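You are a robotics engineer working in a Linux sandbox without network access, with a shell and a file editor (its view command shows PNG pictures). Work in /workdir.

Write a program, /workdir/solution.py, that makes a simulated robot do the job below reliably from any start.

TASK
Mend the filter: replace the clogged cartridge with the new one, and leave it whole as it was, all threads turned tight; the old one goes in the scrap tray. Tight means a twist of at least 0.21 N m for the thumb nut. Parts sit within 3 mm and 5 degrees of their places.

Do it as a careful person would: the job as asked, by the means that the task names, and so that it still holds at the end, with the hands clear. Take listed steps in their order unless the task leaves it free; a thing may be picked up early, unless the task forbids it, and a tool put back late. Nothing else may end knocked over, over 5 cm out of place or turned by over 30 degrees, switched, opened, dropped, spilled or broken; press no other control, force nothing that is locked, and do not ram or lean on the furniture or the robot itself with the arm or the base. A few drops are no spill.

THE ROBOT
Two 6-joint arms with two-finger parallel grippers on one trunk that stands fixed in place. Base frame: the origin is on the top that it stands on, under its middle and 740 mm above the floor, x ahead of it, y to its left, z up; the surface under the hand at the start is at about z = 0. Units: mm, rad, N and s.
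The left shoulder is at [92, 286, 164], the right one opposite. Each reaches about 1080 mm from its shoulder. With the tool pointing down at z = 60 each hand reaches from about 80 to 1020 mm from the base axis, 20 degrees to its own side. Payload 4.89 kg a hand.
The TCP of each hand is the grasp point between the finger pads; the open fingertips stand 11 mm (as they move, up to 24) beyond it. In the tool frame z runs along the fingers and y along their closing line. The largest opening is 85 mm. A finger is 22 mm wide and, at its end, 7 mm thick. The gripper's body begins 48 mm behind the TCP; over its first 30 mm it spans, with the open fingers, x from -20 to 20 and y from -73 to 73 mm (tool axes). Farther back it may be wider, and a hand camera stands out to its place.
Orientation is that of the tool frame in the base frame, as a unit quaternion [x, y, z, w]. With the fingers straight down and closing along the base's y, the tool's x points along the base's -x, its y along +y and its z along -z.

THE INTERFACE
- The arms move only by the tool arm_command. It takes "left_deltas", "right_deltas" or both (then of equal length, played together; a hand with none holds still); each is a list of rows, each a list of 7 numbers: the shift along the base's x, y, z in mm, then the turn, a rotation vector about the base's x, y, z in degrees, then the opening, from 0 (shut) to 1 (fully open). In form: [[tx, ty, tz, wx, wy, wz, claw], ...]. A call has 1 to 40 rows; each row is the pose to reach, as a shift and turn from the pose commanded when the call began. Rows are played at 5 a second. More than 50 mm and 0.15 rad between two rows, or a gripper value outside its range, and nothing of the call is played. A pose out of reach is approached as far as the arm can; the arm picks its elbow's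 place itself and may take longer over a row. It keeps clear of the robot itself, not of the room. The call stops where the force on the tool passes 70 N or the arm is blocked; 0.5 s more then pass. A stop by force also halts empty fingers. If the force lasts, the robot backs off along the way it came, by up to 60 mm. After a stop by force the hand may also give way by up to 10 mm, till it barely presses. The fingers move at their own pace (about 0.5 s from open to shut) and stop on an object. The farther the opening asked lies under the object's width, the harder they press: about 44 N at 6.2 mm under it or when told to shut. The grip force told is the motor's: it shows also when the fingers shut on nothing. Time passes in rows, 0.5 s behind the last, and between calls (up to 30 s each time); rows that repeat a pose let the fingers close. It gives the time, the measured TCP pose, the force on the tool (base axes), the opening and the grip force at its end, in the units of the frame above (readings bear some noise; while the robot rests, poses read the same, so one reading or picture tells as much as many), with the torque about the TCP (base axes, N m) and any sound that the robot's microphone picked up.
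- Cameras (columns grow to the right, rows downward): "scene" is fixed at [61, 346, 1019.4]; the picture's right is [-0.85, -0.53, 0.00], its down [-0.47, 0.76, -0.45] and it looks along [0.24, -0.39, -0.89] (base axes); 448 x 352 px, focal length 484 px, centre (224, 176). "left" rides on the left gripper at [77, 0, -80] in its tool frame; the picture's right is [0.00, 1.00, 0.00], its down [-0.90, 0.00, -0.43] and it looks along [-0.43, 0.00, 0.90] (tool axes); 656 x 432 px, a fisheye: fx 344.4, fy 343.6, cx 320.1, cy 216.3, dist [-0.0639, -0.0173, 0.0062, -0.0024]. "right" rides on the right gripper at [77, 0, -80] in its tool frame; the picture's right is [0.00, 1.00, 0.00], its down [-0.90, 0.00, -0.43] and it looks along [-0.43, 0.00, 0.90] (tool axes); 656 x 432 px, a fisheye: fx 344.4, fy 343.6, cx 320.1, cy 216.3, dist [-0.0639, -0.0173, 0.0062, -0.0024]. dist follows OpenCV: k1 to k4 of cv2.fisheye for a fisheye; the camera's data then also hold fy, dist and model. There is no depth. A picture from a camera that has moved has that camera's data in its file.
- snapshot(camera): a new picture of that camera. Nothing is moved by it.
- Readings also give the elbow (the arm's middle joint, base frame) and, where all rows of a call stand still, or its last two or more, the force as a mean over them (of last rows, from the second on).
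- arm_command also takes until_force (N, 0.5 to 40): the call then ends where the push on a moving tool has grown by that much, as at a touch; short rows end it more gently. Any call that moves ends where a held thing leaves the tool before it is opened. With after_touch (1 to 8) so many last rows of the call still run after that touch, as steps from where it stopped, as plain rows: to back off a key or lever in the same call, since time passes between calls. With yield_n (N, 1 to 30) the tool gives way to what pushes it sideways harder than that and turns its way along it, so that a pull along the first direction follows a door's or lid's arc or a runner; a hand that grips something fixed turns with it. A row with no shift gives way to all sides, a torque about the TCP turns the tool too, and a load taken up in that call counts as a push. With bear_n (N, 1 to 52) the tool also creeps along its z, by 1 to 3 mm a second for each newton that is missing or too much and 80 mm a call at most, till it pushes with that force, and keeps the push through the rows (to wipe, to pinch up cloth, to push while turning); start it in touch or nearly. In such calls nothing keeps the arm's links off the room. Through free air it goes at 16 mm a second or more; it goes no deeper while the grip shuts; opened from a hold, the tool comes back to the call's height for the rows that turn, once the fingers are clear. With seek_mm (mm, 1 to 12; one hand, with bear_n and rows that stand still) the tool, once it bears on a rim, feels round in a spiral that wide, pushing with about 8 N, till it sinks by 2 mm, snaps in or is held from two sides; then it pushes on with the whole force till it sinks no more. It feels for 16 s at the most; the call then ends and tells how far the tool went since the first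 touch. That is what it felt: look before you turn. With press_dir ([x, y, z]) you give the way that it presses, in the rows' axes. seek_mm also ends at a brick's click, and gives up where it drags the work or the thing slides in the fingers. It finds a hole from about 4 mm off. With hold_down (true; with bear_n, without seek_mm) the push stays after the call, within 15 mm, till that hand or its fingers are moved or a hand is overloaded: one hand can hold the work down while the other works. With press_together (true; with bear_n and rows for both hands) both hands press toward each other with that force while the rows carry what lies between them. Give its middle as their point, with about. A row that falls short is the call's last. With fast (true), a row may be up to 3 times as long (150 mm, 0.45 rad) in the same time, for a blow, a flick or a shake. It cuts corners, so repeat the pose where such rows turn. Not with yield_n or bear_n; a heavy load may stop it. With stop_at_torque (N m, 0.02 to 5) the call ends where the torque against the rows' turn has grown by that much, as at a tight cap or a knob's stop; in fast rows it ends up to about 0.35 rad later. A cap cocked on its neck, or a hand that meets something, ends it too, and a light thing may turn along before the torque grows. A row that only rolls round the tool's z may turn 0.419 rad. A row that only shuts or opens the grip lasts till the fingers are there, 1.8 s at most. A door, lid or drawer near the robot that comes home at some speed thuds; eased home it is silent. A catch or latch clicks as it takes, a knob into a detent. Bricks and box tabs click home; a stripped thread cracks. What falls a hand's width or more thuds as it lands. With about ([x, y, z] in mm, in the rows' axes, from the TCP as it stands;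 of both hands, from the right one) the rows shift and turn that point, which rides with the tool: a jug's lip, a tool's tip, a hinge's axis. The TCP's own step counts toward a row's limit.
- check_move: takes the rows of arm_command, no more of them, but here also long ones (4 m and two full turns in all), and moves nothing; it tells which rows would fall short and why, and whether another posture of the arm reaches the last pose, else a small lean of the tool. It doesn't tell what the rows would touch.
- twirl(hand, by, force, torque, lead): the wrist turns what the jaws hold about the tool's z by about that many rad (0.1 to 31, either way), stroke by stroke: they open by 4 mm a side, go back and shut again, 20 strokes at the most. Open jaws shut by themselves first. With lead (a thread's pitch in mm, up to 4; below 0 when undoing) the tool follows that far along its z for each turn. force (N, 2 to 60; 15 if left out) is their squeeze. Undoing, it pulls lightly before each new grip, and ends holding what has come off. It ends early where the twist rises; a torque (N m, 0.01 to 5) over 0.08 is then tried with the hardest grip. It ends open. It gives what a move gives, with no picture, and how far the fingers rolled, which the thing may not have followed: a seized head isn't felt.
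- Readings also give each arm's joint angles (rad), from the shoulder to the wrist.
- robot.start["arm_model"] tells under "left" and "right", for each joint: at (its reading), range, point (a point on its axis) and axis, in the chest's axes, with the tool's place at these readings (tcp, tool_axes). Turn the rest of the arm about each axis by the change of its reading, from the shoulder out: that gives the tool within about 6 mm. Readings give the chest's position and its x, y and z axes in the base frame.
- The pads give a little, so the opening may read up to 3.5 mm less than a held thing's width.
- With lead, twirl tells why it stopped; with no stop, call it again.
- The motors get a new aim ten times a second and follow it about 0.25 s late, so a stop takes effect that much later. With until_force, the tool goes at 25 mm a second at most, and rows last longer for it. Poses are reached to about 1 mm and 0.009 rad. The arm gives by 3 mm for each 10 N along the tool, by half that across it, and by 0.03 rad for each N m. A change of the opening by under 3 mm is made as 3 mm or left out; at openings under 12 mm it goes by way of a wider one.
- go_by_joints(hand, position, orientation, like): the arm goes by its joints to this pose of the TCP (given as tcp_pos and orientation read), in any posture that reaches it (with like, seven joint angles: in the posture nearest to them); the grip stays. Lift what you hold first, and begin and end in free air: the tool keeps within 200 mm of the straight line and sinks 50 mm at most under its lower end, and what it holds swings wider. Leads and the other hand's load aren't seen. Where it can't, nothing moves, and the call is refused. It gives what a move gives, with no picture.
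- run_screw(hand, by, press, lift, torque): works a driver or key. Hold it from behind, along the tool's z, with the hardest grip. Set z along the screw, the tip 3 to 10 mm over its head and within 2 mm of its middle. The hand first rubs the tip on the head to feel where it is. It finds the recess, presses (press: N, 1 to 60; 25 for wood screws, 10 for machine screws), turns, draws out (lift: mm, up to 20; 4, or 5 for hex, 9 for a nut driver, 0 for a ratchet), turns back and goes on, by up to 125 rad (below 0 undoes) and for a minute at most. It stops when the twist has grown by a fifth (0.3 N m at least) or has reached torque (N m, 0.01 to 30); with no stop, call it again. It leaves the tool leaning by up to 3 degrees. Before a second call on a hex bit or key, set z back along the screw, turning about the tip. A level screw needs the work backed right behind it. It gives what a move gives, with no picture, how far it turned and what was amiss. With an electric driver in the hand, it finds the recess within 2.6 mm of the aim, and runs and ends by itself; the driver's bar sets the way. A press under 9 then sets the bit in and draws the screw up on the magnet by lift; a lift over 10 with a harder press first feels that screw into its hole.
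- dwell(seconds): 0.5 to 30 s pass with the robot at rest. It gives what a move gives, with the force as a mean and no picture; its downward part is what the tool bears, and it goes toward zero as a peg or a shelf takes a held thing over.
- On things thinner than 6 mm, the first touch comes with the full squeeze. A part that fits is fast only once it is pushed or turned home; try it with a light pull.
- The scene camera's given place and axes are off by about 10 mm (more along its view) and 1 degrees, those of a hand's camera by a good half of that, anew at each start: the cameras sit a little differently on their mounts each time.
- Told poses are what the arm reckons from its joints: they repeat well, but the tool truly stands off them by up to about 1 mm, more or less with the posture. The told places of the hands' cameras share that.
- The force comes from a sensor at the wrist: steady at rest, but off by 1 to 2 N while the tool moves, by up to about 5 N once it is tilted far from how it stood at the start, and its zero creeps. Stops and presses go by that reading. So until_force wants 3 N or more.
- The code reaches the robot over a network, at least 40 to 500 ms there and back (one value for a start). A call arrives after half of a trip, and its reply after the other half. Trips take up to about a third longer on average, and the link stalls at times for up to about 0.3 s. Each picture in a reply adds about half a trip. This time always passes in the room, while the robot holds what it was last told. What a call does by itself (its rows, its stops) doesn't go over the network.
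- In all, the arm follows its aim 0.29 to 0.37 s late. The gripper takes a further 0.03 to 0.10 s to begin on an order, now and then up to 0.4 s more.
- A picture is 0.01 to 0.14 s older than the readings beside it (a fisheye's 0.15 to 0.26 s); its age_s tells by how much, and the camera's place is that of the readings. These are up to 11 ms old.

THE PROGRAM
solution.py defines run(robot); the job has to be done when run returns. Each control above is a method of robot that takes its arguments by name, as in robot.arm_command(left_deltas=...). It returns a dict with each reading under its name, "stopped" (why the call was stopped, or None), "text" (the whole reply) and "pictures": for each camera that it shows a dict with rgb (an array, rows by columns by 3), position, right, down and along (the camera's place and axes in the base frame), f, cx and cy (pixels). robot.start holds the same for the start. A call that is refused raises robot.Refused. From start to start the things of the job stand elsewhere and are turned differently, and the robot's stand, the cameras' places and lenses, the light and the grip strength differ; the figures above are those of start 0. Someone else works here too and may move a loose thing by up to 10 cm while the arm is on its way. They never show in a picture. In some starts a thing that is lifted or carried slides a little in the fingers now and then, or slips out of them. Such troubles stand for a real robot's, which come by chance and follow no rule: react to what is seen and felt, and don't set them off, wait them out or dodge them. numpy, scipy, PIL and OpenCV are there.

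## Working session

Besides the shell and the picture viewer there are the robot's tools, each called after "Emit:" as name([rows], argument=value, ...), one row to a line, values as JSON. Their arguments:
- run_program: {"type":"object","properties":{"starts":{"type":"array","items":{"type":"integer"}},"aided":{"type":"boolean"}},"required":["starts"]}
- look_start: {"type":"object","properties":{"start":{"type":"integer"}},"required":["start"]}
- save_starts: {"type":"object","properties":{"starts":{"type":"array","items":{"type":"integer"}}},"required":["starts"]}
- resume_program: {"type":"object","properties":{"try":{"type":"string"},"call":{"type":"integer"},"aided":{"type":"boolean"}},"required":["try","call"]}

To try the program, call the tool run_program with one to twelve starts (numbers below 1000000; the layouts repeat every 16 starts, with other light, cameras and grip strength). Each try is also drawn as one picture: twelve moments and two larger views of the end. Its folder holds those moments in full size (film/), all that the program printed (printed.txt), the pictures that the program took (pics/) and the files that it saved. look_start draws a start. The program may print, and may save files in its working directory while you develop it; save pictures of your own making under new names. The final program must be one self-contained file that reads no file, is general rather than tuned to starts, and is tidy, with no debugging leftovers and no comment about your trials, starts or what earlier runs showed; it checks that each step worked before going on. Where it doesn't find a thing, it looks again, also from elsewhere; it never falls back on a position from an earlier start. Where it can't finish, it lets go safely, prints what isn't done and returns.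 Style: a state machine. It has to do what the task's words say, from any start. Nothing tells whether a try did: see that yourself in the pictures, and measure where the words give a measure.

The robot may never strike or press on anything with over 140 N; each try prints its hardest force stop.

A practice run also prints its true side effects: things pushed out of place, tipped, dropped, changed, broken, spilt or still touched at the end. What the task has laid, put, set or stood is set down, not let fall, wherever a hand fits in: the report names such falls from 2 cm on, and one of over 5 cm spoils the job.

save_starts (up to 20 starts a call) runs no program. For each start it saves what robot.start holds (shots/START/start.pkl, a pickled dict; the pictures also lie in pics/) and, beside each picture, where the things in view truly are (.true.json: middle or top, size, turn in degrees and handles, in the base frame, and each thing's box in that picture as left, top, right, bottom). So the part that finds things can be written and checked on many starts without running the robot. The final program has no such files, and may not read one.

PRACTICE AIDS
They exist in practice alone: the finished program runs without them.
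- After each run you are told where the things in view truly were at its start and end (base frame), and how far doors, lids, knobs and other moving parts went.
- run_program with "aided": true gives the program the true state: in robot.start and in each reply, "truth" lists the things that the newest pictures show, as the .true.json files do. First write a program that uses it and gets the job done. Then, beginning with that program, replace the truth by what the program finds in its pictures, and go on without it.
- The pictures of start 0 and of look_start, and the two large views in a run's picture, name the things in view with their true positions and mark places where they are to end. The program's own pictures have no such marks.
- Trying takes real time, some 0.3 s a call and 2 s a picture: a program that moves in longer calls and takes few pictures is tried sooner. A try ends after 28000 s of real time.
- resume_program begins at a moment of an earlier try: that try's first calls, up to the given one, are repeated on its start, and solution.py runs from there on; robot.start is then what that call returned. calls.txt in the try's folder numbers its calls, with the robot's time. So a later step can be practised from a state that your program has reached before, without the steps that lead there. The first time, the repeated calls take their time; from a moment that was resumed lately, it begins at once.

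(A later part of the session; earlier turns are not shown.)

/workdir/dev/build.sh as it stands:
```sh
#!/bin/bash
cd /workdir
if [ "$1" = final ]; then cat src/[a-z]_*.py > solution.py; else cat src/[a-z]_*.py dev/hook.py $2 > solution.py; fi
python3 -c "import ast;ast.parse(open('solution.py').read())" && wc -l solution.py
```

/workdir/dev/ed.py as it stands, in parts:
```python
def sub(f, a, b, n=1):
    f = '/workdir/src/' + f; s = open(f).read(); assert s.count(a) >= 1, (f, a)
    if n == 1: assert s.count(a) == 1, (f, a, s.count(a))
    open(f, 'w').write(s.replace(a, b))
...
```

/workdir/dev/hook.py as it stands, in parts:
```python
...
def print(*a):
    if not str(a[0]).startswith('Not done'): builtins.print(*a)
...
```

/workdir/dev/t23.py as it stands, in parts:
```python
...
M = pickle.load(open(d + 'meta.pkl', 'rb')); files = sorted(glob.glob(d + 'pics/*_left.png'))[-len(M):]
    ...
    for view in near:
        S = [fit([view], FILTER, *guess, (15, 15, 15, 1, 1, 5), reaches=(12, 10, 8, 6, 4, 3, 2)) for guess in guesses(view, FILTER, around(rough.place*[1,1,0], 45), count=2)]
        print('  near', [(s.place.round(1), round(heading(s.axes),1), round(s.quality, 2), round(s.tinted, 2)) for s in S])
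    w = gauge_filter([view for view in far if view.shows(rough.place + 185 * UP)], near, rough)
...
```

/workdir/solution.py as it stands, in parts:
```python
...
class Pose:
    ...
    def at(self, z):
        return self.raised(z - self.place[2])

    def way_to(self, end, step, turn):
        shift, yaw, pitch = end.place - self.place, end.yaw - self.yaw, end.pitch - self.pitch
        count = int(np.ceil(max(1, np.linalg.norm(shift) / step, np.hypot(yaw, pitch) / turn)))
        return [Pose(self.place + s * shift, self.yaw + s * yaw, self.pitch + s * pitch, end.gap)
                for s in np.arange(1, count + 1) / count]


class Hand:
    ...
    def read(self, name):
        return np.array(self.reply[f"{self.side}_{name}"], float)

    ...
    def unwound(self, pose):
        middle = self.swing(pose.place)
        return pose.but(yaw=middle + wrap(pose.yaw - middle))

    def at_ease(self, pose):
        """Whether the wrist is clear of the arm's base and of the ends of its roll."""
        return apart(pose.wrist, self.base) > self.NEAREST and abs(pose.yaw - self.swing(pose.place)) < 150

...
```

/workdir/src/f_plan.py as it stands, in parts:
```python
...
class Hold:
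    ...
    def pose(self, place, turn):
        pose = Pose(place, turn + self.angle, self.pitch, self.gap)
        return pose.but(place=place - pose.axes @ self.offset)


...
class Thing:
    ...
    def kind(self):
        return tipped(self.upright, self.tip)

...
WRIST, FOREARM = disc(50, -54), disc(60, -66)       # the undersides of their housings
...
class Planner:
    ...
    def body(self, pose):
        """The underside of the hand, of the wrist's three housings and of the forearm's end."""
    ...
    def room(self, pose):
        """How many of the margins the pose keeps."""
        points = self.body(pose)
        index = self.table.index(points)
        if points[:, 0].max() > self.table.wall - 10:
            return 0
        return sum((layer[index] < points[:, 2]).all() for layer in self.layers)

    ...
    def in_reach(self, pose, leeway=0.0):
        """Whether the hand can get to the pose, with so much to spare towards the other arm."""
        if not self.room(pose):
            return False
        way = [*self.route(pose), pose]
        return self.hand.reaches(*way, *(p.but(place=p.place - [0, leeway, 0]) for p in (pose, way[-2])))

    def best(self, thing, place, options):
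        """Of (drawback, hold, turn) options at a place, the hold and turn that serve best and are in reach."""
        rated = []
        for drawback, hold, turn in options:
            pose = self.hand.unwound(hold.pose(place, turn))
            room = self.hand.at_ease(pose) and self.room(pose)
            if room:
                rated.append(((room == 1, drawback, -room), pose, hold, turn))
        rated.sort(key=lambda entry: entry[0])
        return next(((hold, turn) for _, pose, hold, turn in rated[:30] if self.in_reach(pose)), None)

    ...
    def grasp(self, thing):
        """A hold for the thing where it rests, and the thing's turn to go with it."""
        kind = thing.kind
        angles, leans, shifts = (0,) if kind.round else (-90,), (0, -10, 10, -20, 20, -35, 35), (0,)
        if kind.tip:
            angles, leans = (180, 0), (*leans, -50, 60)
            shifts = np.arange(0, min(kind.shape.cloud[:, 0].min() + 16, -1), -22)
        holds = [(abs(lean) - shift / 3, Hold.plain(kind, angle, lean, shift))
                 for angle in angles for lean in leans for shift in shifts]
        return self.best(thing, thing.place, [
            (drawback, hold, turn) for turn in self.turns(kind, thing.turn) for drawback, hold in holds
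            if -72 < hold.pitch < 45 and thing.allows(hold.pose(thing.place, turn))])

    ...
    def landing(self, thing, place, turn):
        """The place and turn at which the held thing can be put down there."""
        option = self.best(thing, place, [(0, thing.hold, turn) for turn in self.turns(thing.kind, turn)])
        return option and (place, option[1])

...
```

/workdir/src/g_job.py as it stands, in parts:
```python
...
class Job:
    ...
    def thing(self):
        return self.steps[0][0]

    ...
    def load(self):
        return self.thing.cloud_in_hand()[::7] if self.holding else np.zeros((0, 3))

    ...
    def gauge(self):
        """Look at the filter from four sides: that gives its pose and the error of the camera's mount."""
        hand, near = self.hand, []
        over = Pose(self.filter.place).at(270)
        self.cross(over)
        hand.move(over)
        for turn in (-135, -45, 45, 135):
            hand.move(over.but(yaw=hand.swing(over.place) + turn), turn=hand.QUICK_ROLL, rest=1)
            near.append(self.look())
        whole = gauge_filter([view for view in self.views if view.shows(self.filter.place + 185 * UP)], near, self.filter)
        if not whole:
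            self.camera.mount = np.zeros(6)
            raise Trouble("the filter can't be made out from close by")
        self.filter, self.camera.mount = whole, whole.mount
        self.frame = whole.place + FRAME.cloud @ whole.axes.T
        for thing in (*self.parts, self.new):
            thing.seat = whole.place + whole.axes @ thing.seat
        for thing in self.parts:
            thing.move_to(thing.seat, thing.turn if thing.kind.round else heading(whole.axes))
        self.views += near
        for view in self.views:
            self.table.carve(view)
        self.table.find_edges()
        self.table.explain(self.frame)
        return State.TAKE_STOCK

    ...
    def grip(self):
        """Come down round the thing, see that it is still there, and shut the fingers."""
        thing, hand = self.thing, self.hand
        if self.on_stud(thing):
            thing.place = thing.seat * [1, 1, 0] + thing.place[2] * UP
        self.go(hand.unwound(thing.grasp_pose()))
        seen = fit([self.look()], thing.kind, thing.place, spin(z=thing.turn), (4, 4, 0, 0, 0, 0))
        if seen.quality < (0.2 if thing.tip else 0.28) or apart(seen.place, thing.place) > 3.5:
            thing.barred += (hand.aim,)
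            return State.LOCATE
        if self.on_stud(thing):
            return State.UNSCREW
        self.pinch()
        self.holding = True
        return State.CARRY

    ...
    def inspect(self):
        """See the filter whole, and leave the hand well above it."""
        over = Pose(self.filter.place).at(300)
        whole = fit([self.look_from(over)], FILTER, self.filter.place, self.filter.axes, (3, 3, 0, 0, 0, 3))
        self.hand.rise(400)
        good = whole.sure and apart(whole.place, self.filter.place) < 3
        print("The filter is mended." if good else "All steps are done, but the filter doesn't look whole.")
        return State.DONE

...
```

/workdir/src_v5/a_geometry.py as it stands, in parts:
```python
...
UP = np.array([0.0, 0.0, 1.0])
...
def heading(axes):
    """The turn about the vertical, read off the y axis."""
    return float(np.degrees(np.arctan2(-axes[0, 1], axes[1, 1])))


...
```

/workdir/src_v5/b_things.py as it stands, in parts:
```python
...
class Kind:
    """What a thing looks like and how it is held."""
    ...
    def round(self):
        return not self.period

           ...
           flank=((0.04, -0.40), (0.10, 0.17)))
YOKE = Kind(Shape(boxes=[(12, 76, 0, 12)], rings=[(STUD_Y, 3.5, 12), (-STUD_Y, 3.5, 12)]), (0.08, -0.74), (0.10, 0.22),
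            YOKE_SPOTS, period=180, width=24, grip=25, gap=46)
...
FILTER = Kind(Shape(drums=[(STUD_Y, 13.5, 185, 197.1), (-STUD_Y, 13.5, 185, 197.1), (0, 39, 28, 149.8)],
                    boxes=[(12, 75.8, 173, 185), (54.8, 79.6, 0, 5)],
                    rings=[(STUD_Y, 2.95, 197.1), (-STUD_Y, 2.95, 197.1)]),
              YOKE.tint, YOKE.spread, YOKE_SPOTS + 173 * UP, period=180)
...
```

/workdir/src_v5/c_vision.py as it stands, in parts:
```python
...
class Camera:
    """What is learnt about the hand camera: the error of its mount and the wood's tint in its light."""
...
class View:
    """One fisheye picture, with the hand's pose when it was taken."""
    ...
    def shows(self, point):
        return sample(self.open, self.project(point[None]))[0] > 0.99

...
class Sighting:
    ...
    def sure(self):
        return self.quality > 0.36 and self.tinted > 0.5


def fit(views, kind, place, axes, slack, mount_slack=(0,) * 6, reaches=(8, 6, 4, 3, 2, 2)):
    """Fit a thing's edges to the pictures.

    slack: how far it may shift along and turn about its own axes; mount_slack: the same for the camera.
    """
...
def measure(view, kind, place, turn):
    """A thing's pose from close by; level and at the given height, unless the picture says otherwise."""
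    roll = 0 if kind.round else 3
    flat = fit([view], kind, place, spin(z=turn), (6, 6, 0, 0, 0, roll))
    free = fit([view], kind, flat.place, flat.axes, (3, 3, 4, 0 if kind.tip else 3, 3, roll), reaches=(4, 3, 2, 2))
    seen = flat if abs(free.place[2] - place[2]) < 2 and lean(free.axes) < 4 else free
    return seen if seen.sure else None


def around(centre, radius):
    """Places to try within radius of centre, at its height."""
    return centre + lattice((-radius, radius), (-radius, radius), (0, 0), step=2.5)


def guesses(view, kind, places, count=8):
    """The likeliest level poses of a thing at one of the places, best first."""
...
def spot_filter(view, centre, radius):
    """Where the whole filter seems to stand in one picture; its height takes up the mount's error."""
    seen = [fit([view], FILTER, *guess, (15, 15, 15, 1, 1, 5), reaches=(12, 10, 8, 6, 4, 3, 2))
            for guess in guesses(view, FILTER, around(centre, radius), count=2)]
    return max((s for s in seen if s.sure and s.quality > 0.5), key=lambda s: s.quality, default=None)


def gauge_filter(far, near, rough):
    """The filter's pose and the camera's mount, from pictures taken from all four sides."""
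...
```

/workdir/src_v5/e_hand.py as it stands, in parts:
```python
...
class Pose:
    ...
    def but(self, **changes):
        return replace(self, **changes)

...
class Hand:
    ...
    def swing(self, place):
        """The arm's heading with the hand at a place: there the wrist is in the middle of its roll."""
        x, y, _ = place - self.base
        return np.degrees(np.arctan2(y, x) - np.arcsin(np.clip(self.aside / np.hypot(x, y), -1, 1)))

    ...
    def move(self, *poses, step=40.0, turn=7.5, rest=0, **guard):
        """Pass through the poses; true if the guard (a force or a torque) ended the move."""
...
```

```bash
cd /workdir; cp -r src src_v6; cd dev; python3 - <<'E'
from ed import *
S='/workdir/src/'
sub(S+'c_vision.py','''        return self.quality > 0.36 and self.tinted > 0.5
''','''        return self.quality > 0.36 and self.tinted > 0.5

    @property
    def likely(self):
        """Where a thing is expected, a close outline makes up for a tint that glare or shade has changed."""
        return self.sure or (self.quality > 0.52 and self.tinted > 0.15)
''')
sub(S+'c_vision.py','return seen if seen.sure else None','return seen if seen.likely else None')
sub(S+'c_vision.py','count=2)]\n    return max((s for s in seen if s.sure and s.quality > 0.5)','count=3)]\n    return max((s for s in seen if s.likely and s.quality > 0.5)')
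sub(S+'b_things.py','(0.08, -0.74), (0.10, 0.22)','(0.08, -0.70), (0.10, 0.24)')
sub(S+'g_job.py','good = whole.sure and','good = whole.likely and')
sub(S+'g_job.py','''        for turn in (-135, -45, 45, 135):
            hand.move(over.but(yaw=hand.swing(over.place) + turn), turn''','''        middle = hand.swing(over.place) + (0, -25, 25)[len(self.troubles) % 3]
        for turn in (-135, -45, 45, 135):
            hand.move(over.but(yaw=middle + turn), turn''')
sub(S+'g_job.py','(0.2 if thing.tip else 0.28)','(0.2 if thing.tip or thing.fell else 0.28)')
E
python3 t23.py 035_start141 | grep -v near; python3 t23.py 035_start136 2>&1 | head -6 | cut -c1-330; grep -n "filter \[" ../runs/035*/log.txt; ./lg.sh 035_start140 'bell' 200 200 | sed -n 1,5p; grep -n -A70 "CARRY bell/SEAT" ../runs/035_start140/log.txt | cut -c1-220 | head -90
```

```text
far [(array([313.7,  99.8,  -9.6]), np.float64(0.76), np.float32(0.95)), (array([313.4,  99.1, -10.2]), np.float64(0.73), np.float32(0.86)), (array([313.5,  98.6,  -8.8]), np.float64(0.72), np.float32(0.86)), (array([314.4,  98.2,  -7.4]), np.float64(0.73), np.float32(0.78))]
None [ 0.15951061 -0.384381  ]
far [(array([314.9,  96.2,  -9.9]), np.float64(0.74), np.float32(0.91)), (array([314.8,  94.9, -10. ]), np.float64(0.73), np.float32(0.96)), (array([315.1,  94.6,  -8.3]), np.float64(0.72), np.float32(0.94)), None]
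None [ 0.15994185 -0.3856997 ]
far [None, (array([309.4, 100.8, -10.5]), np.float64(0.69), np.float32(0.96)), (array([309.6, 100.2,  -9.5]), np.float64(0.73), np.float32(0.91)), (array([309.8,  98.2,  -8.4]), np.float64(0.71), np.float32(0.84))]
None [ 0.1603604 -0.3868838]
far [(array([307.8,  92.5,   8.5]), np.float64(0.75), np.float32(0.93)), (array([307.1,  92.1,   6.5]), np.float64(0.73), np.float32(0.95)), (array([306.3,  91.6,   5.8]), np.float64(0.75), np.float32(0.91)), (array([306.8,  90.6,   7.1]), np.float64(0.75), np.float32(0.85))]
  near [(array([310.1,  97.2,   7. ]), -179.8, np.float64(0.67), np.float32(0.7)), (array([309.7,  84.8,   0.7]), 0.1, np.float64(0.24), np.float32(0.84))]
  near [(array([307.4,  95.1,   7.4]), 0.2, np.float64(0.77), np.float32(0.94)), (array([307.3,  89.4,   7.3]), 0.3, np.float64(0.36), np.float32(0.9))]
  near [(array([309.4,  92.2,   6.7]), 0.1, np.float64(0.72), np.float32(0.94)), (array([309.6,  70.1,   5.8]), 0.3, np.float64(0.19), np.float32(0.79))]
  near [(array([312.4, 101.1,   5.7]), 0.1, np.float64(0.46), np.float32(0.92)), (array([312.1, 103.5,   7.3]), 0.1, np.float64(0.35), np.float32(0.91))]
None [ 0.16639268 -0.3353845 ]
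../runs/035_start132/log.txt:3:   filter [310.   94.8   0. ] 0.02 0.75 [ 2.6  3.4  4.6 -0.2  0.4 -0.8]
../runs/035_start133/log.txt:3:   filter [310.   94.8   0. ] 0.05 0.74 [ -1.4  -3.3 -13.4  -0.1  -0.2  -0.7]
../runs/035_start134/log.txt:3:   filter [311.   94.5   0. ] -0.02 0.7 [-0.6 -2.7 -6.2 -0.7  0.3 -0.4]
../runs/035_start135/log.txt:3:   filter [310.2  94.9   0. ] 0.02 0.68 [ 5.6  1.6  2.7 -0.1  0.2  0.2]
../runs/035_start136/log.txt:3:   filter [310.   94.7   0. ] 0.0 0.72 [ 1.1 -7.5  5.1 -1.   0.1  0.2]
../runs/035_start137/log.txt:3:   filter [310.5  95.2   0. ] -0.03 0.67 [ 3.3 -5.5  2.3 -0.3 -0.5 -0.5]
../runs/035_start138/log.txt:3:   filter [310.9  94.9   0. ] 0.02 0.72 [ 3.  -4.   4.9  0.1 -0.1  0.3]
../runs/035_start139/log.txt:3:   filter [310.8  94.8   0. ] -0.0 0.69 [ 0.9 -0.4 -0.8 -0.6  0.3  0.2]
../runs/035_start140/log.txt:3:   filter [309.9  94.7   0. ] -0.05 0.73 [ 1.5 -1.1 -5.4  0.3  0.3 -0.5]
../runs/035_start142/log.txt:3:   filter [310.3 144.9   0. ] 0.03 0.7 [  0.1  -4.2 -13.8  -0.1  -0.4   0.5]
../runs/035_start143/log.txt:3:   filter [310.2 144.7   0. ] 0.0 0.73 [-6.1  0.1  3.9  0.2  0.5  0.8]
LOCATE bell/TABLE t=304.4 call=116 aim=[584. 420. 238.4] yaw=0 pitch=0 place=[309.9 94.7 24. ] tip=0.0 turn=45
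 fit#119 bell [309.9 94.5 24. ] h 60 d=[-0. -0.2 0. ] lean 0.0 q 0.63 tint 0.75 TRUE [310.0, 95.0] z24.0 tilt 0 yaw -90.0
 fit#119 bell [309.7 94.7 24.8] h 60 d=[-0.2 0.2 0.8] lean 0.2 q 0.64 tint 0.76 TRUE [310.0, 95.0] z24.0 tilt 0 yaw -90.0
GRIP bell/TABLE t=308.5 call=119 aim=[309.9 94.7 248. ] yaw=60 pitch=0 place=[309.9 94.5 24. ] tip=0.0 turn=60
 fit#122 bell [309.5 94.3 24. ] h 60 d=[-0.4 -0.2 0. ] lean 0.0 q 0.45 tint 0.75 TRUE [310.0, 95.0] z24.0 tilt 0 yaw -90.0
235:CARRY bell/SEAT t=587.3 call=261 aim=[148.2  99.4 154. ] yaw=-15 pitch=0 place=[148.2  99.4   0. ] tip=0.0 turn=-15
236-   call 262 t 590.2 tcp [148.8, 99.9, 360.3] open 0.0 F [-0.2, 0.0, -0.4] Mz 0.01 heard: thud | stopped in row 11 (left hand): the held thing left the tool; the commanded pose is now the measured one TRUE [233.0, -10
237-   TROUBLE stopped in row 11 (left hand): the held thing left the tool; the commanded pose is now the measured one
238-RECOVER bell/SEAT t=590.2 call=262 aim=[148.8  99.9 360.3] yaw=-15 pitch=0 place=[148.2  99.4   0. ] tip=0.0 turn=-15
239-SEARCH bell/SEAT t=591.6 call=263 aim=[148.8  99.9 360.3] yaw=-15 pitch=0 place=[148.2  99.4   0. ] tip=0.0 turn=-15
240-   spot#266 bell True [241.9 -21.4   0. ] tip 90 turn -53 TRUE [221.0, 6.0] z-11.0 tilt 90 yaw -143.0
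241-   spot#269 bell True [241.4 -20.6   0. ] tip 90 turn -53 TRUE [221.0, 6.0] z-11.0 tilt 90 yaw -143.0
242-LOCATE bell/SEAT t=598.3 call=269 aim=[241.9 -21.4 300. ] yaw=-51 pitch=0 place=[241.4 -20.6   0. ] tip=90 turn=-53
243-   fit#273 90 [241.5 -20.9   0. ] h -53 d=[ 0.1 -0.3  0. ] lean 0.0 q 0.69 tint 0.84 TRUE [221.0, 6.0] z-11.0 tilt 90 yaw -143.0
244-   fit#273 90 [241.8 -21.2   0.7] h -53 d=[ 0.3 -0.3  0.7] lean 0.2 q 0.74 tint 0.84 TRUE [221.0, 6.0] z-11.0 tilt 90 yaw -143.0
245-GRIP bell/SEAT t=609.2 call=273 aim=[228.9  -4.1 110.4] yaw=-53 pitch=-40 place=[241.5 -20.9   0. ] tip=90 turn=-53
246-   call 275 t 614.5 tcp [229.1, -4.9, 46.9] open 85.2 F [0.7, 1.0, 0.8] Mz 0.13 stopped in row 10 (left hand): the force on the tool changed by as much as was asked; the commanded pose now lies on the row's line, as 
247-   TROUBLE the hand met something on its way to the bell
248-RECOVER bell/SEAT t=614.5 call=275 aim=[229.1  -4.5  46.9] yaw=-53 pitch=-40 place=[241.5 -20.9   0. ] tip=90 turn=-53
249-LOCATE bell/SEAT t=619.1 call=277 aim=[229.   -4.4 240.9] yaw=-53 pitch=-40 place=[241.5 -20.9   0. ] tip=90 turn=-53
250-   fit#281 90 [246.  -17.9   0. ] h -53 d=[4.4 3.  0. ] lean 0.0 q 0.68 tint 0.84 TRUE [226.0, 10.0] z-14.0 tilt 90 yaw -143.0
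251-   fit#281 90 [246.  -17.8   0.8] h -53 d=[-0.   0.1  0.8] lean 0.2 q 0.77 tint 0.84 TRUE [226.0, 10.0] z-14.0 tilt 90 yaw -143.0
252-GRIP bell/SEAT t=628.1 call=281 aim=[241.5 -20.9 110.9] yaw=-53 pitch=0 place=[246.  -17.9   0. ] tip=90 turn=-53
253-   fit#284 90 [246.  -17.2   0. ] h -53 d=[0.  0.7 0. ] lean 0.0 q 0.49 tint 0.65 TRUE [226.0, 10.0] z-14.0 tilt 90 yaw -143.0
254:CARRY bell/SEAT t=635.4 call=285 aim=[246.  -17.9  40.9] yaw=-53 pitch=0 place=[246.  -17.9   0. ] tip=90 turn=-53
255-   check: left hand would fall short: row 4, 5, 6, 7, 8, 9, 10, 11, 12, 13 (row 4: the arm would meet the other arm; short by 24.0 mm and 0.07 rad; no clear posture reach
256-   fit#291 90 [132.1  87.4 213.7] h -90 d=[-0.  -0.6 -0.4] lean 4.0 q 0.79 tint 0.64 TRUE [132.0, 123.0] z191.0 tilt 86 yaw 178.0
257-   bare 1.00
258-   landing (array([132.,  88.,   0.]), np.float64(-90.0)) regrip False -> PUT_DOWN
259-PUT_DOWN bell/SEAT t=642.2 call=291 aim=[132.   88.  254.9] yaw=-90 pitch=0 place=[246.  -17.9   0. ] tip=90 turn=-53
260-   call 293 t 653.3 tcp [132.2, 84.4, 41.8] open 76.8 F [-0.7, 1.2, 2.3] Mz 0.09 stopped in row 29 (left hand): the force on the tool changed by as much as was asked; the commanded pose now lies on the row's line, as
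261-   fit#294 90 [132.2  87.1   0.6] h -90 d=[-0.  -0.2 -0.4] lean 0.1 q 0.80 tint 0.69 TRUE [132.0, 119.0] z-14.0 tilt 90 yaw -180.0
262-   fit#294 90 [132.2  86.9   0.5] h -90 d=[-0.  -0.3 -0.5] lean 0.0 q 0.80 tint 0.69 TRUE [132.0, 119.0] z-14.0 tilt 90 yaw -180.0
263-LOCATE bell/SEAT t=655.2 call=295 aim=[132.   85.1  41.8] yaw=-90 pitch=-4 place=[132.  88.   0.] tip=90 turn=-90
264-   fit#300 90 [131.8  85.4   0. ] h -90 d=[-0.2 -2.6  0. ] lean 0.0 q 0.60 tint 0.59 TRUE [132.0, 119.0] z-14.0 tilt 90 yaw -180.0
265-   fit#300 90 [131.7  84.9   0.8] h -90 d=[-0.1 -0.5  0.8] lean 0.1 q 0.67 tint 0.59 TRUE [132.0, 119.0] z-14.0 tilt 90 yaw -180.0
266-GRIP bell/SEAT t=671.5 call=300 aim=[132.   86.9 110.6] yaw=90 pitch=30 place=[131.8  85.4   0. ] tip=90 turn=-90
267-   fit#303 90 [131.8  85.    0. ] h -90 d=[-0.  -0.4  0. ] lean 0.0 q 0.37 tint 0.91 TRUE [132.0, 119.0] z-14.0 tilt 90 yaw -180.0
268:CARRY bell/SEAT t=678.8 call=304 aim=[131.8  84.4  40.6] yaw=90 pitch=30 place=[131.8  85.4   0. ] tip=90 turn=-90
269-   fit#309 bell [122.8  92.9 221.1] h 135 d=[-1.1  1.3  0.3] lean 1.4 q 0.40 tint 0.87 TRUE [123.0, 93.0] z217.0 tilt 3 yaw 18.0
270-   fit#309 bell [124.   91.5 220.5] h 135 d=[ 0.1 -0.1 -0.2] lean 0.0 q 0.40 tint 0.87 TRUE [123.0, 93.0] z217.0 tilt 3 yaw 18.0
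271-   landing (array([124.,  92.,   0.]), np.float64(135.0)) regrip True -> PUT_DOWN
272-PUT_DOWN bell/SEAT t=691.7 call=309 aim=[125.3  90.7 329.4] yaw=-45 pitch=-60 place=[131.8  85.4   0. ] tip=0 turn=-90
273-   call 311 t 703.0 tcp [125.1, 90.4, 112.0] open 76.8 F [0.2, 2.1, -0.7] Mz 0.23 stopped in row 30 (left hand): the force on the tool changed by as much as was asked; the commanded pose now lies on the row's line, a
274-   fit#312 bell [121.2  94.1   2.6] h 135 d=[-2.6  2.4 -0.3] lean 2.1 q 0.47 tint 0.87 TRUE [123.0, 93.0] z0.0 tilt 2 yaw 18.0
275-   fit#312 bell [123.5  92.1   2. ] h 135 d=[-0.3  0.4 -1. ] lean 0.0 q 0.43 tint 0.87 TRUE [123.0, 93.0] z0.0 tilt 2 yaw 18.0
276-LOCATE bell/SEAT t=704.9 call=313 aim=[125.3  90.7 112. ] yaw=-45 pitch=-60 place=[124.  92.   0.] tip=0 turn=135
277-   fit#318 bell [121.1  94.5   0. ] h 165 d=[-2.9  2.5  0. ] lean 0.0 q 0.68 tint 0.80 TRUE [121.0, 95.0] z0.0 tilt 0 yaw 18.0
278-   fit#318 bell [121.   94.6   0.3] h 165 d=[-0.1  0.1  0.3] lean 0.2 q 0.69 tint 0.80 TRUE [121.0, 95.0] z0.0 tilt 0 yaw 18.0
279-GRIP bell/SEAT t=716.1 call=318 aim=[124.  92. 224.] yaw=-195 pitch=0 place=[121.1  94.5   0. ] tip=0.0 turn=165
280-   fit#321 bell [121.1  94.7   0. ] h 165 d=[-0.   0.2  0. ] lean 0.0 q 0.49 tint 0.79 TRUE [121.0, 95.0] z0.0 tilt 0 yaw 18.0
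281:CARRY bell/SEAT t=723.6 call=322 aim=[121.1  94.5 154. ] yaw=-195 pitch=0 place=[121.1  94.5   0. ] tip=0.0 turn=165
282-   call 325 t 728.6 tcp [137.3, 94.1, 367.0] open 0.0 F [-0.7, 0.5, -0.6] Mz 0.05 heard: thud | stopped in row 5 (left hand): the held thing left the tool; the commanded pose is now the measured one TRUE [128.0, 95.0
283-   TROUBLE stopped in row 5 (left hand): the held thing left the tool; the commanded pose is now the measured one
284-RECOVER bell/SEAT t=728.6 call=325 aim=[137.3  94.1 367. ] yaw=-169 pitch=0 place=[121.1  94.5   0. ] tip=0.0 turn=165
285-SEARCH bell/SEAT t=730.0 call=326 aim=[137.3  94.1 367. ] yaw=-169 pitch=0 place=[121.1  94.5   0. ] tip=0.0 turn=165
286-   spot#329 bell True [128.   94.6   0. ] tip 0.0 turn 165 TRUE [128.0, 95.0] z0.0 tilt 0 yaw 32.0
287-LOCATE bell/SEAT t=735.1 call=329 aim=[137.3  94.1 320. ] yaw=-53 pitch=0 place=[128.   94.6   0. ] tip=0.0 turn=165
288-   fit#333 bell [127.8  94.7   0. ] h 165 d=[-0.2  0.1  0. ] lean 0.0 q 0.68 tint 0.79 TRUE [128.0, 95.0] z0.0 tilt 0 yaw 32.0
289-   fit#333 bell [127.6  94.7   0.5] h 165 d=[-0.2  0.   0.5] lean 0.3 q 0.69 tint 0.79 TRUE [128.0, 95.0] z0.0 tilt 0 yaw 32.0
290-GRIP bell/SEAT t=744.1 call=333 aim=[128.   94.6 224. ] yaw=-195 pitch=0 place=[127.8  94.7   0. ] tip=0.0 turn=165
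291-   fit#336 bell [127.9  94.8   0. ] h 165 d=[0.1 0.1 0. ] lean 0.0 q 0.48 tint 0.80 TRUE [128.0, 95.0] z0.0 tilt 0 yaw 32.0
292:CARRY bell/SEAT t=751.4 call=337 aim=[127.8  94.7 154. ] yaw=-195 pitch=0 place=[127.8  94.7   0. ] tip=0.0 turn=165
293-   fit#342 bell [310.   94.2 213.6] h 105 d=[ 0.3 -0.6  0.9] lean 0.3 q 0.58 tint 0.74 TRUE [310.0, 95.0] z212.0 tilt 0 yaw -28.0
294-   fit#342 bell [309.9  94.4 213.7] h 105 d=[ 0.2 -0.4  1. ] lean 0.0 q 0.55 tint 0.74 TRUE [310.0, 95.0] z212.0 tilt 0 yaw -28.0
295-   landing (array([309.9,  94.7,  24. ]), np.float64(105.0)) regrip False -> PUT_DOWN
296-PUT_DOWN bell/SEAT t=765.0 call=342 aim=[309.9  94.7 367. ] yaw=105 pitch=0 place=[127.8  94.7   0. ] tip=0.0 turn=165
297-   call 344 t 775.2 tcp [310.2, 94.2, 178.5] open 32.0 F [-0.5, 1.1, -0.8] Mz 0.03 stopped in row 26 (left hand): the force on the tool changed by as much as was asked; the commanded pose now lies on the row's line, 
298-   fit#345 bell [310.3  93.7  25.5] h 105 d=[ 0.1 -0.5  1. ] lean 0.2 q 0.47 tint 0.81 TRUE [310.0, 94.0] z24.0 tilt 0 yaw -28.0
299-   fit#345 bell [310.3  94.   25.5] h 105 d=[ 0.1 -0.2  1. ] lean 0.0 q 0.48 tint 0.81 TRUE [310.0, 94.0] z24.0 tilt 0 yaw -28.0
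300-LOCATE bell/SEAT t=777.2 call=346 aim=[309.9  94.7 178.5] yaw=105 pitch=0 place=[309.9  94.7  24. ] tip=0.0 turn=105
301-   fit#349 bell [310.3  94.   24. ] h 105 d=[ 0.4 -0.7  0. ] lean 0.0 q 0.65 tint 0.69 TRUE [310.0, 94.0] z24.0 tilt 0 yaw -28.0
302-   fit#349 bell [310.   94.3  24.7] h 105 d=[-0.3  0.3  0.7] lean 0.4 q 0.67 tint 0.69 TRUE [310.0, 94.0] z24.0 tilt 0 yaw -28.0
303-NEXT_STEP bell/SEAT t=779.5 call=349 aim=[309.9  94.7 248.3] yaw=105 pitch=0 place=[310.3  94.   24. ] tip=0.0 turn=105
304-LOCATE yoke/SEAT t=779.5 call=349 aim=[309.9  94.7 248.3] yaw=105 pitch=0 place=[584.3 420.1   0. ] tip=0.0 turn=90
305-   fit#353 yoke [584.4 420.    0. ] h 90 d=[ 0.1 -0.1  0. ] lean 0.0 q 0.89 tint 0.57 TRUE [584.0, 420.0] z0.0 tilt 0 yaw 0.0
306-   fit#353 yoke [584.4 420.   -0.1] h 90 d=[ 0.  -0.  -0.1] lean 0.1 q 0.90 tint 0.57 TRUE [584.0, 420.0] z0.0 tilt 0 yaw 0.0
307-GRIP yoke/SEAT t=791.5 call=353 aim=[584.3 420.1  95. ] yaw=-0 pitch=0 place=[584.4 420.    0. ] tip=0.0 turn=90
308-   fit#356 yoke [584.4 420.3   0. ] h 90 d=[0.  0.3 0. ] lean 0.0 q 0.79 tint 0.39 TRUE [584.0, 420.0] z0.0 tilt 0 yaw 0.0
309-CARRY yoke/SEAT t=798.9 call=357 aim=[584.4 420.   25. ] yaw=-0 pitch=0 place=[584.4 420.    0. ] tip=0.0 turn=90
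310-   fit#362 yoke [310.   95.7 216.4] h -0 d=[0.  1.2 0.4] lean 0.2 q 0.87 tint 0.87 TRUE [310.0, 96.0] z216.0 tilt 0 yaw -90.0
311-   fit#362 yoke [310.1  95.7 216.6] h -0 d=[0.1 1.2 0.6] lean 0.0 q 0.82 tint 0.87 TRUE [310.0, 96.0] z216.0 tilt 0 yaw -90.0
312-   landing (array([309.9,  94.7, 173. ]), -0.05133263678293482) regrip False -> PUT_DOWN
313-PUT_DOWN yoke/SEAT t=807.6 call=362 aim=[309.9  94.7 242. ] yaw=-90 pitch=0 place=[584.4 420.    0. ] tip=0.0 turn=90
314-   call 364 t 811.9 tcp [310.2, 94.3, 197.6] open 24.0 F [0.0, 0.6, -0.9] Mz 0.06 stopped in row 8 (left hand): the force on the tool changed by as much as was asked; the commanded pose now lies on the row's line, as
315-   fit#365 yoke [310.2  95.6 173.2] h -0 d=[0.  1.3 0.6] lean 0.0 q 0.79 tint 0.87 TRUE [311.0, 96.0] z173.0 tilt 0 yaw -90.0
316-   fit#365 yoke [310.3  95.6 173.2] h -0 d=[0.1 1.3 0.6] lean 0.0 q 0.76 tint 0.87 TRUE [311.0, 96.0] z173.0 tilt 0 yaw -90.0
317-LOCATE yoke/SEAT t=814.0 call=366 aim=[309.9  94.7 197.6] yaw=-90 pitch=0 place=[309.9  94.7 173. ] tip=0.0 turn=-0
318-   fit#369 yoke [310.5  95.5 173. ] h -0 d=[0.6 0.8 0. ] lean 0.0 q 0.86 tint 0.97 TRUE [311.0, 96.0] z173.0 tilt 0 yaw -90.0
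319-   fit#369 yoke [310.6  95.7 173.9] h -0 d=[0.  0.2 0.9] lean 0.4 q 0.86 tint 0.97 TRUE [311.0, 96.0] z173.0 tilt 0 yaw -90.0
320-NEXT_STEP yoke/SEAT t=816.2 call=369 aim=[309.9  94.7 268. ] yaw=-90 pitch=0 place=[310.5  95.5 173. ] tip=0.0 turn=-0
321-LOCATE right thumb nut/SEAT t=816.2 call=369 aim=[309.9  94.7 268. ] yaw=-90 pitch=0 place=[ 172.6 -108.9    0. ] tip=0.0 turn=-45
322-   fit#373 nut [ 172.6 -108.7    0. ] h -45 d=[0.  0.2 0. ] lean 0.0 q 0.69 tint 0.97 TRUE [173.0, -109.0] z0.0 tilt 0 yaw -114.0
323-   fit#373 nut [ 172.6 -108.6    0.3] h -45 d=[0.  0.1 0.3] lean 0.6 q 0.70 tint 0.97 TRUE [173.0, -109.0] z0.0 tilt 0 yaw -114.0
324-GRIP right thumb nut/SEAT t=826.4 call=373 aim=[ 172.6 -108.9   95.5] yaw=-45 pitch=0 place=[ 172.6 -108.7    0. ] tip=0.0 turn=-45Traceback (most recent call last):
  File "<stdin>", line 3, in <module>
  File "/workdir/dev/ed.py", line 2, in sub
    f = '/workdir/src/' + f; s = open(f).read(); assert s.count(a) >= 1, (f, a)
                                 ~~~~^^^
FileNotFoundError: [Errno 2] No such file or directory: '/workdir/src//workdir/src/c_vision.py'
```

```bash
cd /workdir/dev; python3 - <<'E'
from ed import *
S=''
sub(S+'c_vision.py','''        return self.quality > 0.36 and self.tinted > 0.5
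''','''        return self.quality > 0.36 and self.tinted > 0.5

    @property
    def likely(self):
        """Where a thing is expected, a close outline makes up for a tint that glare or shade has changed."""
        return self.sure or (self.quality > 0.52 and self.tinted > 0.15)
''')
sub(S+'c_vision.py','return seen if seen.sure else None','return seen if seen.likely else None')
sub(S+'c_vision.py','return max((s for s in seen if s.sure and s.quality > 0.5)','return max((s for s in seen if s.likely and s.quality > 0.5)')
sub(S+'b_things.py','(0.08, -0.74), (0.10, 0.22)','(0.08, -0.70), (0.10, 0.24)')
sub(S+'g_job.py','good = whole.sure and','good = whole.likely and')
sub(S+'g_job.py','''        for turn in (-135, -45, 45, 135):
            hand.move(over.but(yaw=hand.swing(over.place) + turn), turn''','''        middle = hand.swing(over.place) + (0, -25, 25)[len(self.troubles) % 3]
        for turn in (-135, -45, 45, 135):
            hand.move(over.but(yaw=middle + turn), turn''')
sub(S+'g_job.py','(0.2 if thing.tip else 0.28)','(0.2 if thing.tip or thing.fell else 0.28)')
E
python3 t23.py 035_start141 | grep -v near| cut -c1-200
cat > t25.py <<'E'
from core import *
import os
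seen_runs=set()
for d in sorted(glob.glob('/workdir/runs/0[1-9]*'), reverse=True):
    run = d.split('/')[-1]
    if run < '016' or not os.path.exists(d + '/meta.pkl') or run[4:] in seen_runs: continue
    try: M = pickle.load(open(d + '/meta.pkl', 'rb'))
    except Exception: continue
    files = sorted(glob.glob(d + '/pics/*_left.png'))[-len(M):]
    if len(M) < 8 or M[4]['state'] != 'gauge' or len(files) != len(M): continue
    seen_runs.add(run[4:])
    def pic(m, f): return dict(m['lens'], rgb=cv2.imread(f)[:, :, ::-1].copy())
    cam = Camera(pic(M[0], files[0]), M[0]['pos'], Rotation.from_quat(M[0]['quat']).as_matrix())
    V = [View(cam, pic(m, f), m['pos'], m['opening']) for m, f in list(zip(M, files))[:8]]
    far = [spot_filter(view, view.tcp * [1, 1, 0], 330) for view in V[:4]]
    rough = max(filter(None, far), key=lambda s: s.quality)
    nq = [spot_filter(v, rough.place * [1, 1, 0], 45) for v in V[4:]]
    w = gauge_filter([view for view in V[:4] if view.shows(rough.place + 185 * UP)], V[4:], rough)
    print(run, sum(map(bool, far)), [s and round(float(s.quality), 2) for s in nq], w and (w.place[:2].round(1), round(heading(w.axes), 2), round(float(w.quality), 2)), flush=True)
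E
python3 t25.py
```

```text
far [(array([313.7,  99.8,  -9.6]), np.float64(0.76), np.float32(0.94)), (array([313.4,  99.1, -10.2]), np.float64(0.73), np.float32(0.81)), (array([313.5,  98.6,  -8.8]), np.float64(0.72), np.float32
(array([309.95205716,  95.35712567,   0.        ]), np.float64(0.7171322772607325), array([ -2.90634987,  -2.90350279, -11.57265863,  -0.4611013 ,  -0.08486991,  -0.10582709])) [ 0.15951061 -0.384381 
far [(array([314.9,  96.2,  -9.9]), np.float64(0.74), np.float32(0.9)), (array([314.8,  94.9, -10. ]), np.float64(0.73), np.float32(0.94)), (array([315.1,  94.6,  -8.3]), np.float64(0.72), np.float32(
(array([309.93928288,  95.34063896,   0.        ]), np.float64(0.7227183274204576), array([ -3.08555665,  -2.95674441, -11.28513108,  -0.46694808,  -0.05429392,  -0.07080163])) [ 0.15994185 -0.3856997
far [None, (array([309.4, 100.8, -10.5]), np.float64(0.69), np.float32(0.97)), (array([309.6, 100.2,  -9.5]), np.float64(0.73), np.float32(0.94)), (array([309.8,  98.2,  -8.4]), np.float64(0.71), np.f
(array([309.83648933,  95.26791225,   0.        ]), np.float64(0.7073114760200335), array([ -2.95808131,  -2.60579126, -10.99337455,  -0.39328181,  -0.05731058,  -0.13949605])) [ 0.1603604 -0.3868838]
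035_start143 4 [0.73, 0.71, 0.73, 0.7] (array([310.2, 144.7]), 0.0, 0.73)
035_start142 4 [0.68, 0.77, 0.69, 0.69] (array([310.3, 144.9]), 0.03, 0.7)
035_start141 4 [0.69, 0.77, 0.7, 0.73] (array([310. ,  95.4]), 0.04, 0.72)
035_start140 4 [0.68, 0.79, 0.67, 0.73] (array([309.9,  94.7]), -0.05, 0.73)
035_start139 4 [0.66, 0.7, 0.69, 0.73] (array([310.8,  94.8]), -0.0, 0.69)
035_start138 4 [0.7, 0.76, 0.71, 0.79] (array([310.9,  94.9]), 0.03, 0.72)
035_start137 4 [0.62, 0.73, 0.66, 0.72] (array([310.5,  95.2]), -0.03, 0.67)
035_start136 4 [0.67, 0.77, 0.72, None] None
035_start135 4 [0.66, 0.71, 0.66, 0.71] (array([310.2,  94.9]), 0.02, 0.68)
035_start134 4 [0.69, 0.76, 0.69, 0.79] (array([311. ,  94.5]), -0.02, 0.7)
035_start133 4 [0.7, 0.79, 0.72, 0.74] (array([310. ,  94.8]), 0.05, 0.74)
035_start132 4 [0.71, 0.74, 0.74, 0.82] (array([310. ,  94.8]), 0.02, 0.75)
034_start8 4 [0.68, 0.77, 0.71, 0.74] (array([309.8,  95.2]), 0.02, 0.72)
034_start6 4 [0.72, 0.8, 0.72, 0.76] (array([310.4,  95. ]), -0.0, 0.74)
034_start2 4 [0.7, 0.8, 0.7, 0.79] (array([310.1,  94.7]), -0.05, 0.73)
034_start14 4 [0.66, 0.67, 0.68, 0.62] (array([310.4, 145.1]), 0.02, 0.65)
034_start12 4 [0.69, 0.77, 0.69, 0.75] (array([310.2,  94.8]), -0.04, 0.71)
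034_start11 4 [0.69, 0.72, 0.71, 0.76] (array([309.8,  94.6]), -0.08, 0.71)
024_start9 4 [0.69, 0.78, 0.74, 0.79] (array([310. ,  94.7]), 0.0, 0.73)
024_start5 4 [0.62, 0.65, 0.66, 0.7] (array([309.2,  95.1]), -0.03, 0.66)
024_start15 4 [0.69, 0.73, 0.71, 0.7] (array([310. , 144.9]), -0.05, 0.72)
024_start13 4 [0.72, 0.78, None, 0.74] None
024_start10 4 [0.71, 0.75, 0.73, 0.7] (array([310.3,  95.5]), 0.11, 0.73)
024_start1 4 [0.67, 0.75, 0.69, 0.72] (array([310.8,  94.9]), 0.01, 0.7)
022_start7 4 [0.73, 0.78, 0.69, 0.82] (array([310. ,  95.2]), 0.05, 0.75)
022_start4 4 [0.66, 0.75, 0.69, 0.72] (array([309.9,  94.9]), 0.01, 0.7)
022_start3 4 [0.69, 0.82, 0.71, 0.78] (array([309.9,  95.5]), 0.04, 0.74)
022_start0 4 [0.71, 0.76, 0.67, 0.79] (array([309.8,  95.3]), 0.02, 0.72)
020_start131 4 [0.68, 0.78, 0.69, 0.77] (array([310.9,  94.5]), -0.06, 0.71)
020_start130 4 [0.71, 0.8, 0.7, 0.75] (array([310.4,  94.8]), 0.0, 0.74)
020_start129 4 [0.66, 0.73, 0.68, 0.7] (array([309.9,  94.6]), 0.02, 0.68)
020_start128 4 [0.7, 0.76, 0.71, 0.78] (array([310.3,  95. ]), 0.0, 0.74)
020_start127 4 [0.63, 0.6, 0.61, 0.62] (array([309.7, 144.4]), -0.1, 0.64)
020_start126 4 [0.67, 0.72, 0.7, 0.71] (array([309.7, 144.9]), 0.07, 0.69)
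020_start125 4 [0.72, 0.76, 0.73, 0.76] (array([309.9,  95. ]), 0.03, 0.74)
020_start124 4 [0.69, 0.75, 0.7, 0.8] (array([309.6,  95.3]), -0.04, 0.74)
020_start123 4 [0.74, 0.82, 0.73, 0.73] (array([310.7,  95.5]), 0.05, 0.74)
020_start122 4 [0.7, 0.75, 0.72, 0.74] (array([310.4,  95. ]), 0.03, 0.73)
020_start118 4 [0.7, 0.71, 0.7, 0.76] (array([310. ,  95.4]), -0.02, 0.73)
020_start109 4 [0.68, 0.75, 0.72, 0.8] (array([309.5,  94.7]), -0.03, 0.74)
016_start121 4 [0.65, 0.72, 0.67, 0.75] (array([309.8,  94.9]), 0.05, 0.68)
016_start120 4 [0.7, 0.76, 0.66, 0.76] (array([310. ,  95.1]), 0.04, 0.71)
016_start119 4 [0.68, 0.69, 0.66, 0.72] (array([309.9,  95.6]), 0.08, 0.69)
016_start117 4 [0.68, 0.73, 0.67, 0.74] (array([309.9,  95.2]), 0.02, 0.7)
016_start116 4 [0.69, 0.73, 0.69, 0.73] (array([309.9,  95.5]), 0.09, 0.71)
016_start115 4 [0.69, 0.79, 0.69, 0.77] (array([310. ,  94.3]), -0.07, 0.72)
016_start114 4 [0.7, 0.76, 0.72, 0.52] (array([309.4,  93.8]), -0.05, 0.72)
016_start113 4 [0.67, 0.72, 0.65, 0.76] (array([310.3,  95.1]), 0.06, 0.68)
016_start112 4 [0.72, 0.81, 0.72, 0.74] (array([310.2,  95.4]), 0.1, 0.75)
016_start101 4 [0.69, 0.78, 0.66, 0.77] (array([310. ,  95.8]), 0.06, 0.72)
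```

```bash
cd /workdir/dev; python3 - <<'E'
from ed import *
sub('c_vision.py','''    seen = [fit([view], FILTER, *guess, (15, 15, 15, 1, 1, 5), reaches=(12, 10, 8, 6, 4, 3, 2))
            for guess in guesses(view, FILTER, around(centre, radius), count=2)]
''','''    seen = [fit([view], FILTER, *guess, (15, 15, 15, 1, 1, 5), reaches=(16, 12, 12, 12, 10, 8, 8, 6, 4, 3, 2))
            for guess in guesses(view, FILTER, around(centre, radius), count=2)]
''')
E
python3 t25.py | awk '/None/ || /0\.[45][0-9]*[],]/ {print} END {print NR}'
```

```text
035_start137 4 [0.62, 0.72, 0.66, None] None
035_start136 4 [0.67, 0.77, 0.71, None] None
034_start6 4 [0.72, 0.8, 0.72, 0.76] (array([310.4,  95. ]), -0.0, 0.74)
034_start14 4 [0.66, 0.67, 0.67, 0.62] (array([310.4, 145.1]), 0.02, 0.65)
020_start130 4 [0.71, 0.8, 0.7, 0.75] (array([310.4,  94.8]), 0.0, 0.74)
020_start122 4 [0.7, 0.75, 0.72, 0.74] (array([310.4,  95. ]), 0.03, 0.73)
016_start114 4 [0.7, 0.76, 0.72, 0.52] (array([309.4,  93.8]), -0.05, 0.72)
50
```

```bash
cd /workdir/dev; python3 - <<'E'
from ed import *
sub('c_vision.py','''    seen = [fit([view], FILTER, *guess, (15, 15, 15, 1, 1, 5), reaches=(16, 12, 12, 12, 10, 8, 8, 6, 4, 3, 2))
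            for guess in guesses(view, FILTER, around(centre, radius), count=2)]
''','''    seen = [fit([view], FILTER, place + shift * axes[:, 1], axes, (15, 15, 15, 1, 1, 5), reaches=(12, 10, 8, 6, 4, 3, 2))
            for place, axes in guesses(view, FILTER, around(centre, radius), count=2) for shift in (-7, 0, 7)]
''')
E
time python3 t25.py | awk '/None/ || /\[.*0\.[45][0-9]*[],].*\] \(arr/ {print} END {print NR}'
```

```text
50
real	7m12.458s
user	6m44.703s
sys	0m31.009s
```

```bash
cd /workdir; dev/build.sh final; awk 'length>120 {print FILENAME": "FNR": "length": "$0}' src/*.py; python3 - <<'E'
import ast,re,collections
src=open('solution.py').read(); t=ast.parse(src)
defs=set()
for n in ast.walk(t):
    if isinstance(n,(ast.FunctionDef,ast.ClassDef)): defs.add(n.name)
    if isinstance(n,ast.Name) and isinstance(n.ctx,ast.Store): defs.add(n.id)
    if isinstance(n,ast.Attribute) and isinstance(n.ctx,ast.Store): defs.add(n.attr)
    if isinstance(n,ast.alias): defs.add(n.asname or n.name)
    if isinstance(n,ast.arg): defs.add(n.arg)
loads=collections.Counter([n.id for n in ast.walk(t) if isinstance(n,ast.Name) and isinstance(n.ctx,ast.Load)]+[n.attr for n in ast.walk(t) if isinstance(n,ast.Attribute) and isinstance(n.ctx,ast.Load)])
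print('never loaded:',sorted(d for d in defs if not loads[d]))
for f in ast.walk(t):
    if isinstance(f,ast.FunctionDef):
        st={n.id for n in ast.walk(f) if isinstance(n,ast.Name) and isinstance(n.ctx,ast.Store)}|{a.arg for a in f.args.args}
        ld={n.id for n in ast.walk(f) if isinstance(n,ast.Name) and isinstance(n.ctx,ast.Load)}
        if st-ld-{'_','self'}: print(f.name,st-ld)
E
grep -n -B3 "^# ------" solution.py | head -60
```

```text
1473 solution.py
src/b_things.py: 45: 123:     return Kind(shape, *(kind.flank or (kind.tint, kind.spread)), spots, period, width, grip, min(width + 22, 85), tip=tip)
src/c_vision.py: 241: 121:     seen = [fit([view], FILTER, place + shift * axes[:, 1], axes, (15, 15, 15, 1, 1, 5), reaches=(12, 10, 8, 6, 4, 3, 2))
src/f_plan.py: 113: 123:         arm = np.vstack([at + WRIST for at in (pose.wrist, middle, middle + 64 * side)] + [at + FOREARM for at in forearm])
src/f_plan.py: 136: 122:             points = np.vstack([*(self.body(pose.but(gap=gap)) for gap in (0, 85)), pose.place + self.load @ pose.axes.T])
src/f_plan.py: 199: 124:             if all(self.hand.at_ease(pose) and self.room(pose) for pose in start.way_to(end, 10, 1)) and self.in_reach(end):
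src/g_job.py: 192: 125:                 above = hand.unwound(pose.but(place=thing.place).at(300))       # both ends of a fallen thing show from there
src/g_job.py: 284: 122:         whole = gauge_filter([view for view in self.views if view.shows(self.filter.place + 185 * UP)], near, self.filter)
never loaded: ['_', '__init__', 'carry', 'gauge', 'give_up', 'inspect', 'locate', 'make_room', 'next_step', 'put_down', 'recover', 'screw', 'search', 'survey', 'take_stock', 'tighten', 'unscrew']
best {'thing', '_'}
17-UP = np.array([0.0, 0.0, 1.0])
18-
19-
20:# ---------------------------------------------------------------------------- geometry
--
127-        return self.origin + points[shown] @ self.axes.T, directions[shown] @ self.axes.T
128-
129-
130:# ---------------------------------------------------------------------------- the things
--
203-              boxes=[(55, 80, 0, 6), (85, 40, 0, 24)])
204-
205-
206:# ---------------------------------------------------------------------------- seeing
--
462-    return whole if whole.quality > 0.55 else None
463-
464-
465:# ---------------------------------------------------------------------------- room on the table
--
521-        return np.maximum(self.ground, self.stamp(points))
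522-
523-
524:# ---------------------------------------------------------------------------- moving
--
668-            yield self.read("moment")[2]
669-
670-
671:# ---------------------------------------------------------------------------- planning
--
912-        return None
913-
914-
915:# ---------------------------------------------------------------------------- the job
```

```bash
cd /workdir/dev; python3 - <<'E'
from ed import *
sub('b_things.py','''    return Kind(shape, *(kind.flank or (kind.tint, kind.spread)), spots, period, width, grip, min(width + 22, 85), tip=tip)
''','''    tint, spread = kind.flank or (kind.tint, kind.spread)
    return Kind(shape, tint, spread, spots, period, width, grip, gap=min(width + 22, 85), tip=tip)
''')
sub('c_vision.py','''    seen = [fit([view], FILTER, place + shift * axes[:, 1], axes, (15, 15, 15, 1, 1, 5), reaches=(12, 10, 8, 6, 4, 3, 2))
''','''    slack, reaches = (15, 15, 15, 1, 1, 5), (12, 10, 8, 6, 4, 3, 2)
    seen = [fit([view], FILTER, place + shift * axes[:, 1], axes, slack, reaches=reaches)
''')
sub('f_plan.py','''        arm = np.vstack([at + WRIST for at in (pose.wrist, middle, middle + 64 * side)] + [at + FOREARM for at in forearm])
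''','''        wrist = pose.wrist, middle, middle + 64 * side
        arm = np.vstack([at + WRIST for at in wrist] + [at + FOREARM for at in forearm])
''')
sub('f_plan.py','''            points = np.vstack([*(self.body(pose.but(gap=gap)) for gap in (0, 85)), pose.place + self.load @ pose.axes.T])
''','''            load = pose.place + self.load @ pose.axes.T
            points = np.vstack([load, *(self.body(pose.but(gap=gap)) for gap in (0, 85))])
''')
sub('f_plan.py','''            if all(self.hand.at_ease(pose) and self.room(pose) for pose in start.way_to(end, 10, 1)) and self.in_reach(end):
''','''            clear = all(self.hand.at_ease(pose) and self.room(pose) for pose in start.way_to(end, 10, 1))
            if clear and self.in_reach(end):
''')
sub('f_plan.py','def best(self, thing, place, options):','def best(self, place, options):')
sub('f_plan.py','self.best(thing, thing.place, [','self.best(thing.place, [')
sub('f_plan.py','self.best(thing, place, [','self.best(place, [')
sub('g_job.py','''                above = hand.unwound(pose.but(place=thing.place).at(300))       # both ends of a fallen thing show from there
''','''                # both ends of a fallen thing show only from straight above
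                above = hand.unwound(pose.but(place=thing.place).at(300))
''')
sub('g_job.py','''        whole = gauge_filter([view for view in self.views if view.shows(self.filter.place + 185 * UP)], near, self.filter)
''','''        far = [view for view in self.views if view.shows(self.filter.place + 185 * UP)]
        whole = gauge_filter(far, near, self.filter)
''')
E
grep -n "\.best(" ../src/*.py; timeout 250 python3 t17.py 2>&1 | tail -1 | tail -c 100; cd ..; dev/build.sh final; awk 'length>120' solution.py; grep -n -i -E "truth|pickle|open\(|debug|start [0-9]|trial" solution.py; cp solution.py final_v1.py
```

```text
../src/f_plan.py:177:        return self.best(thing.place, [
../src/f_plan.py:208:        option = self.best(place, [(0, thing.hold, turn) for turn in self.turns(thing.kind, turn)])
13 12 [400. 328.]; start14 12 [220. -56.]; start15 10 [ 372. -172.]; Counter({'ok': 189, 'bad': 3})
1480 solution.py
```

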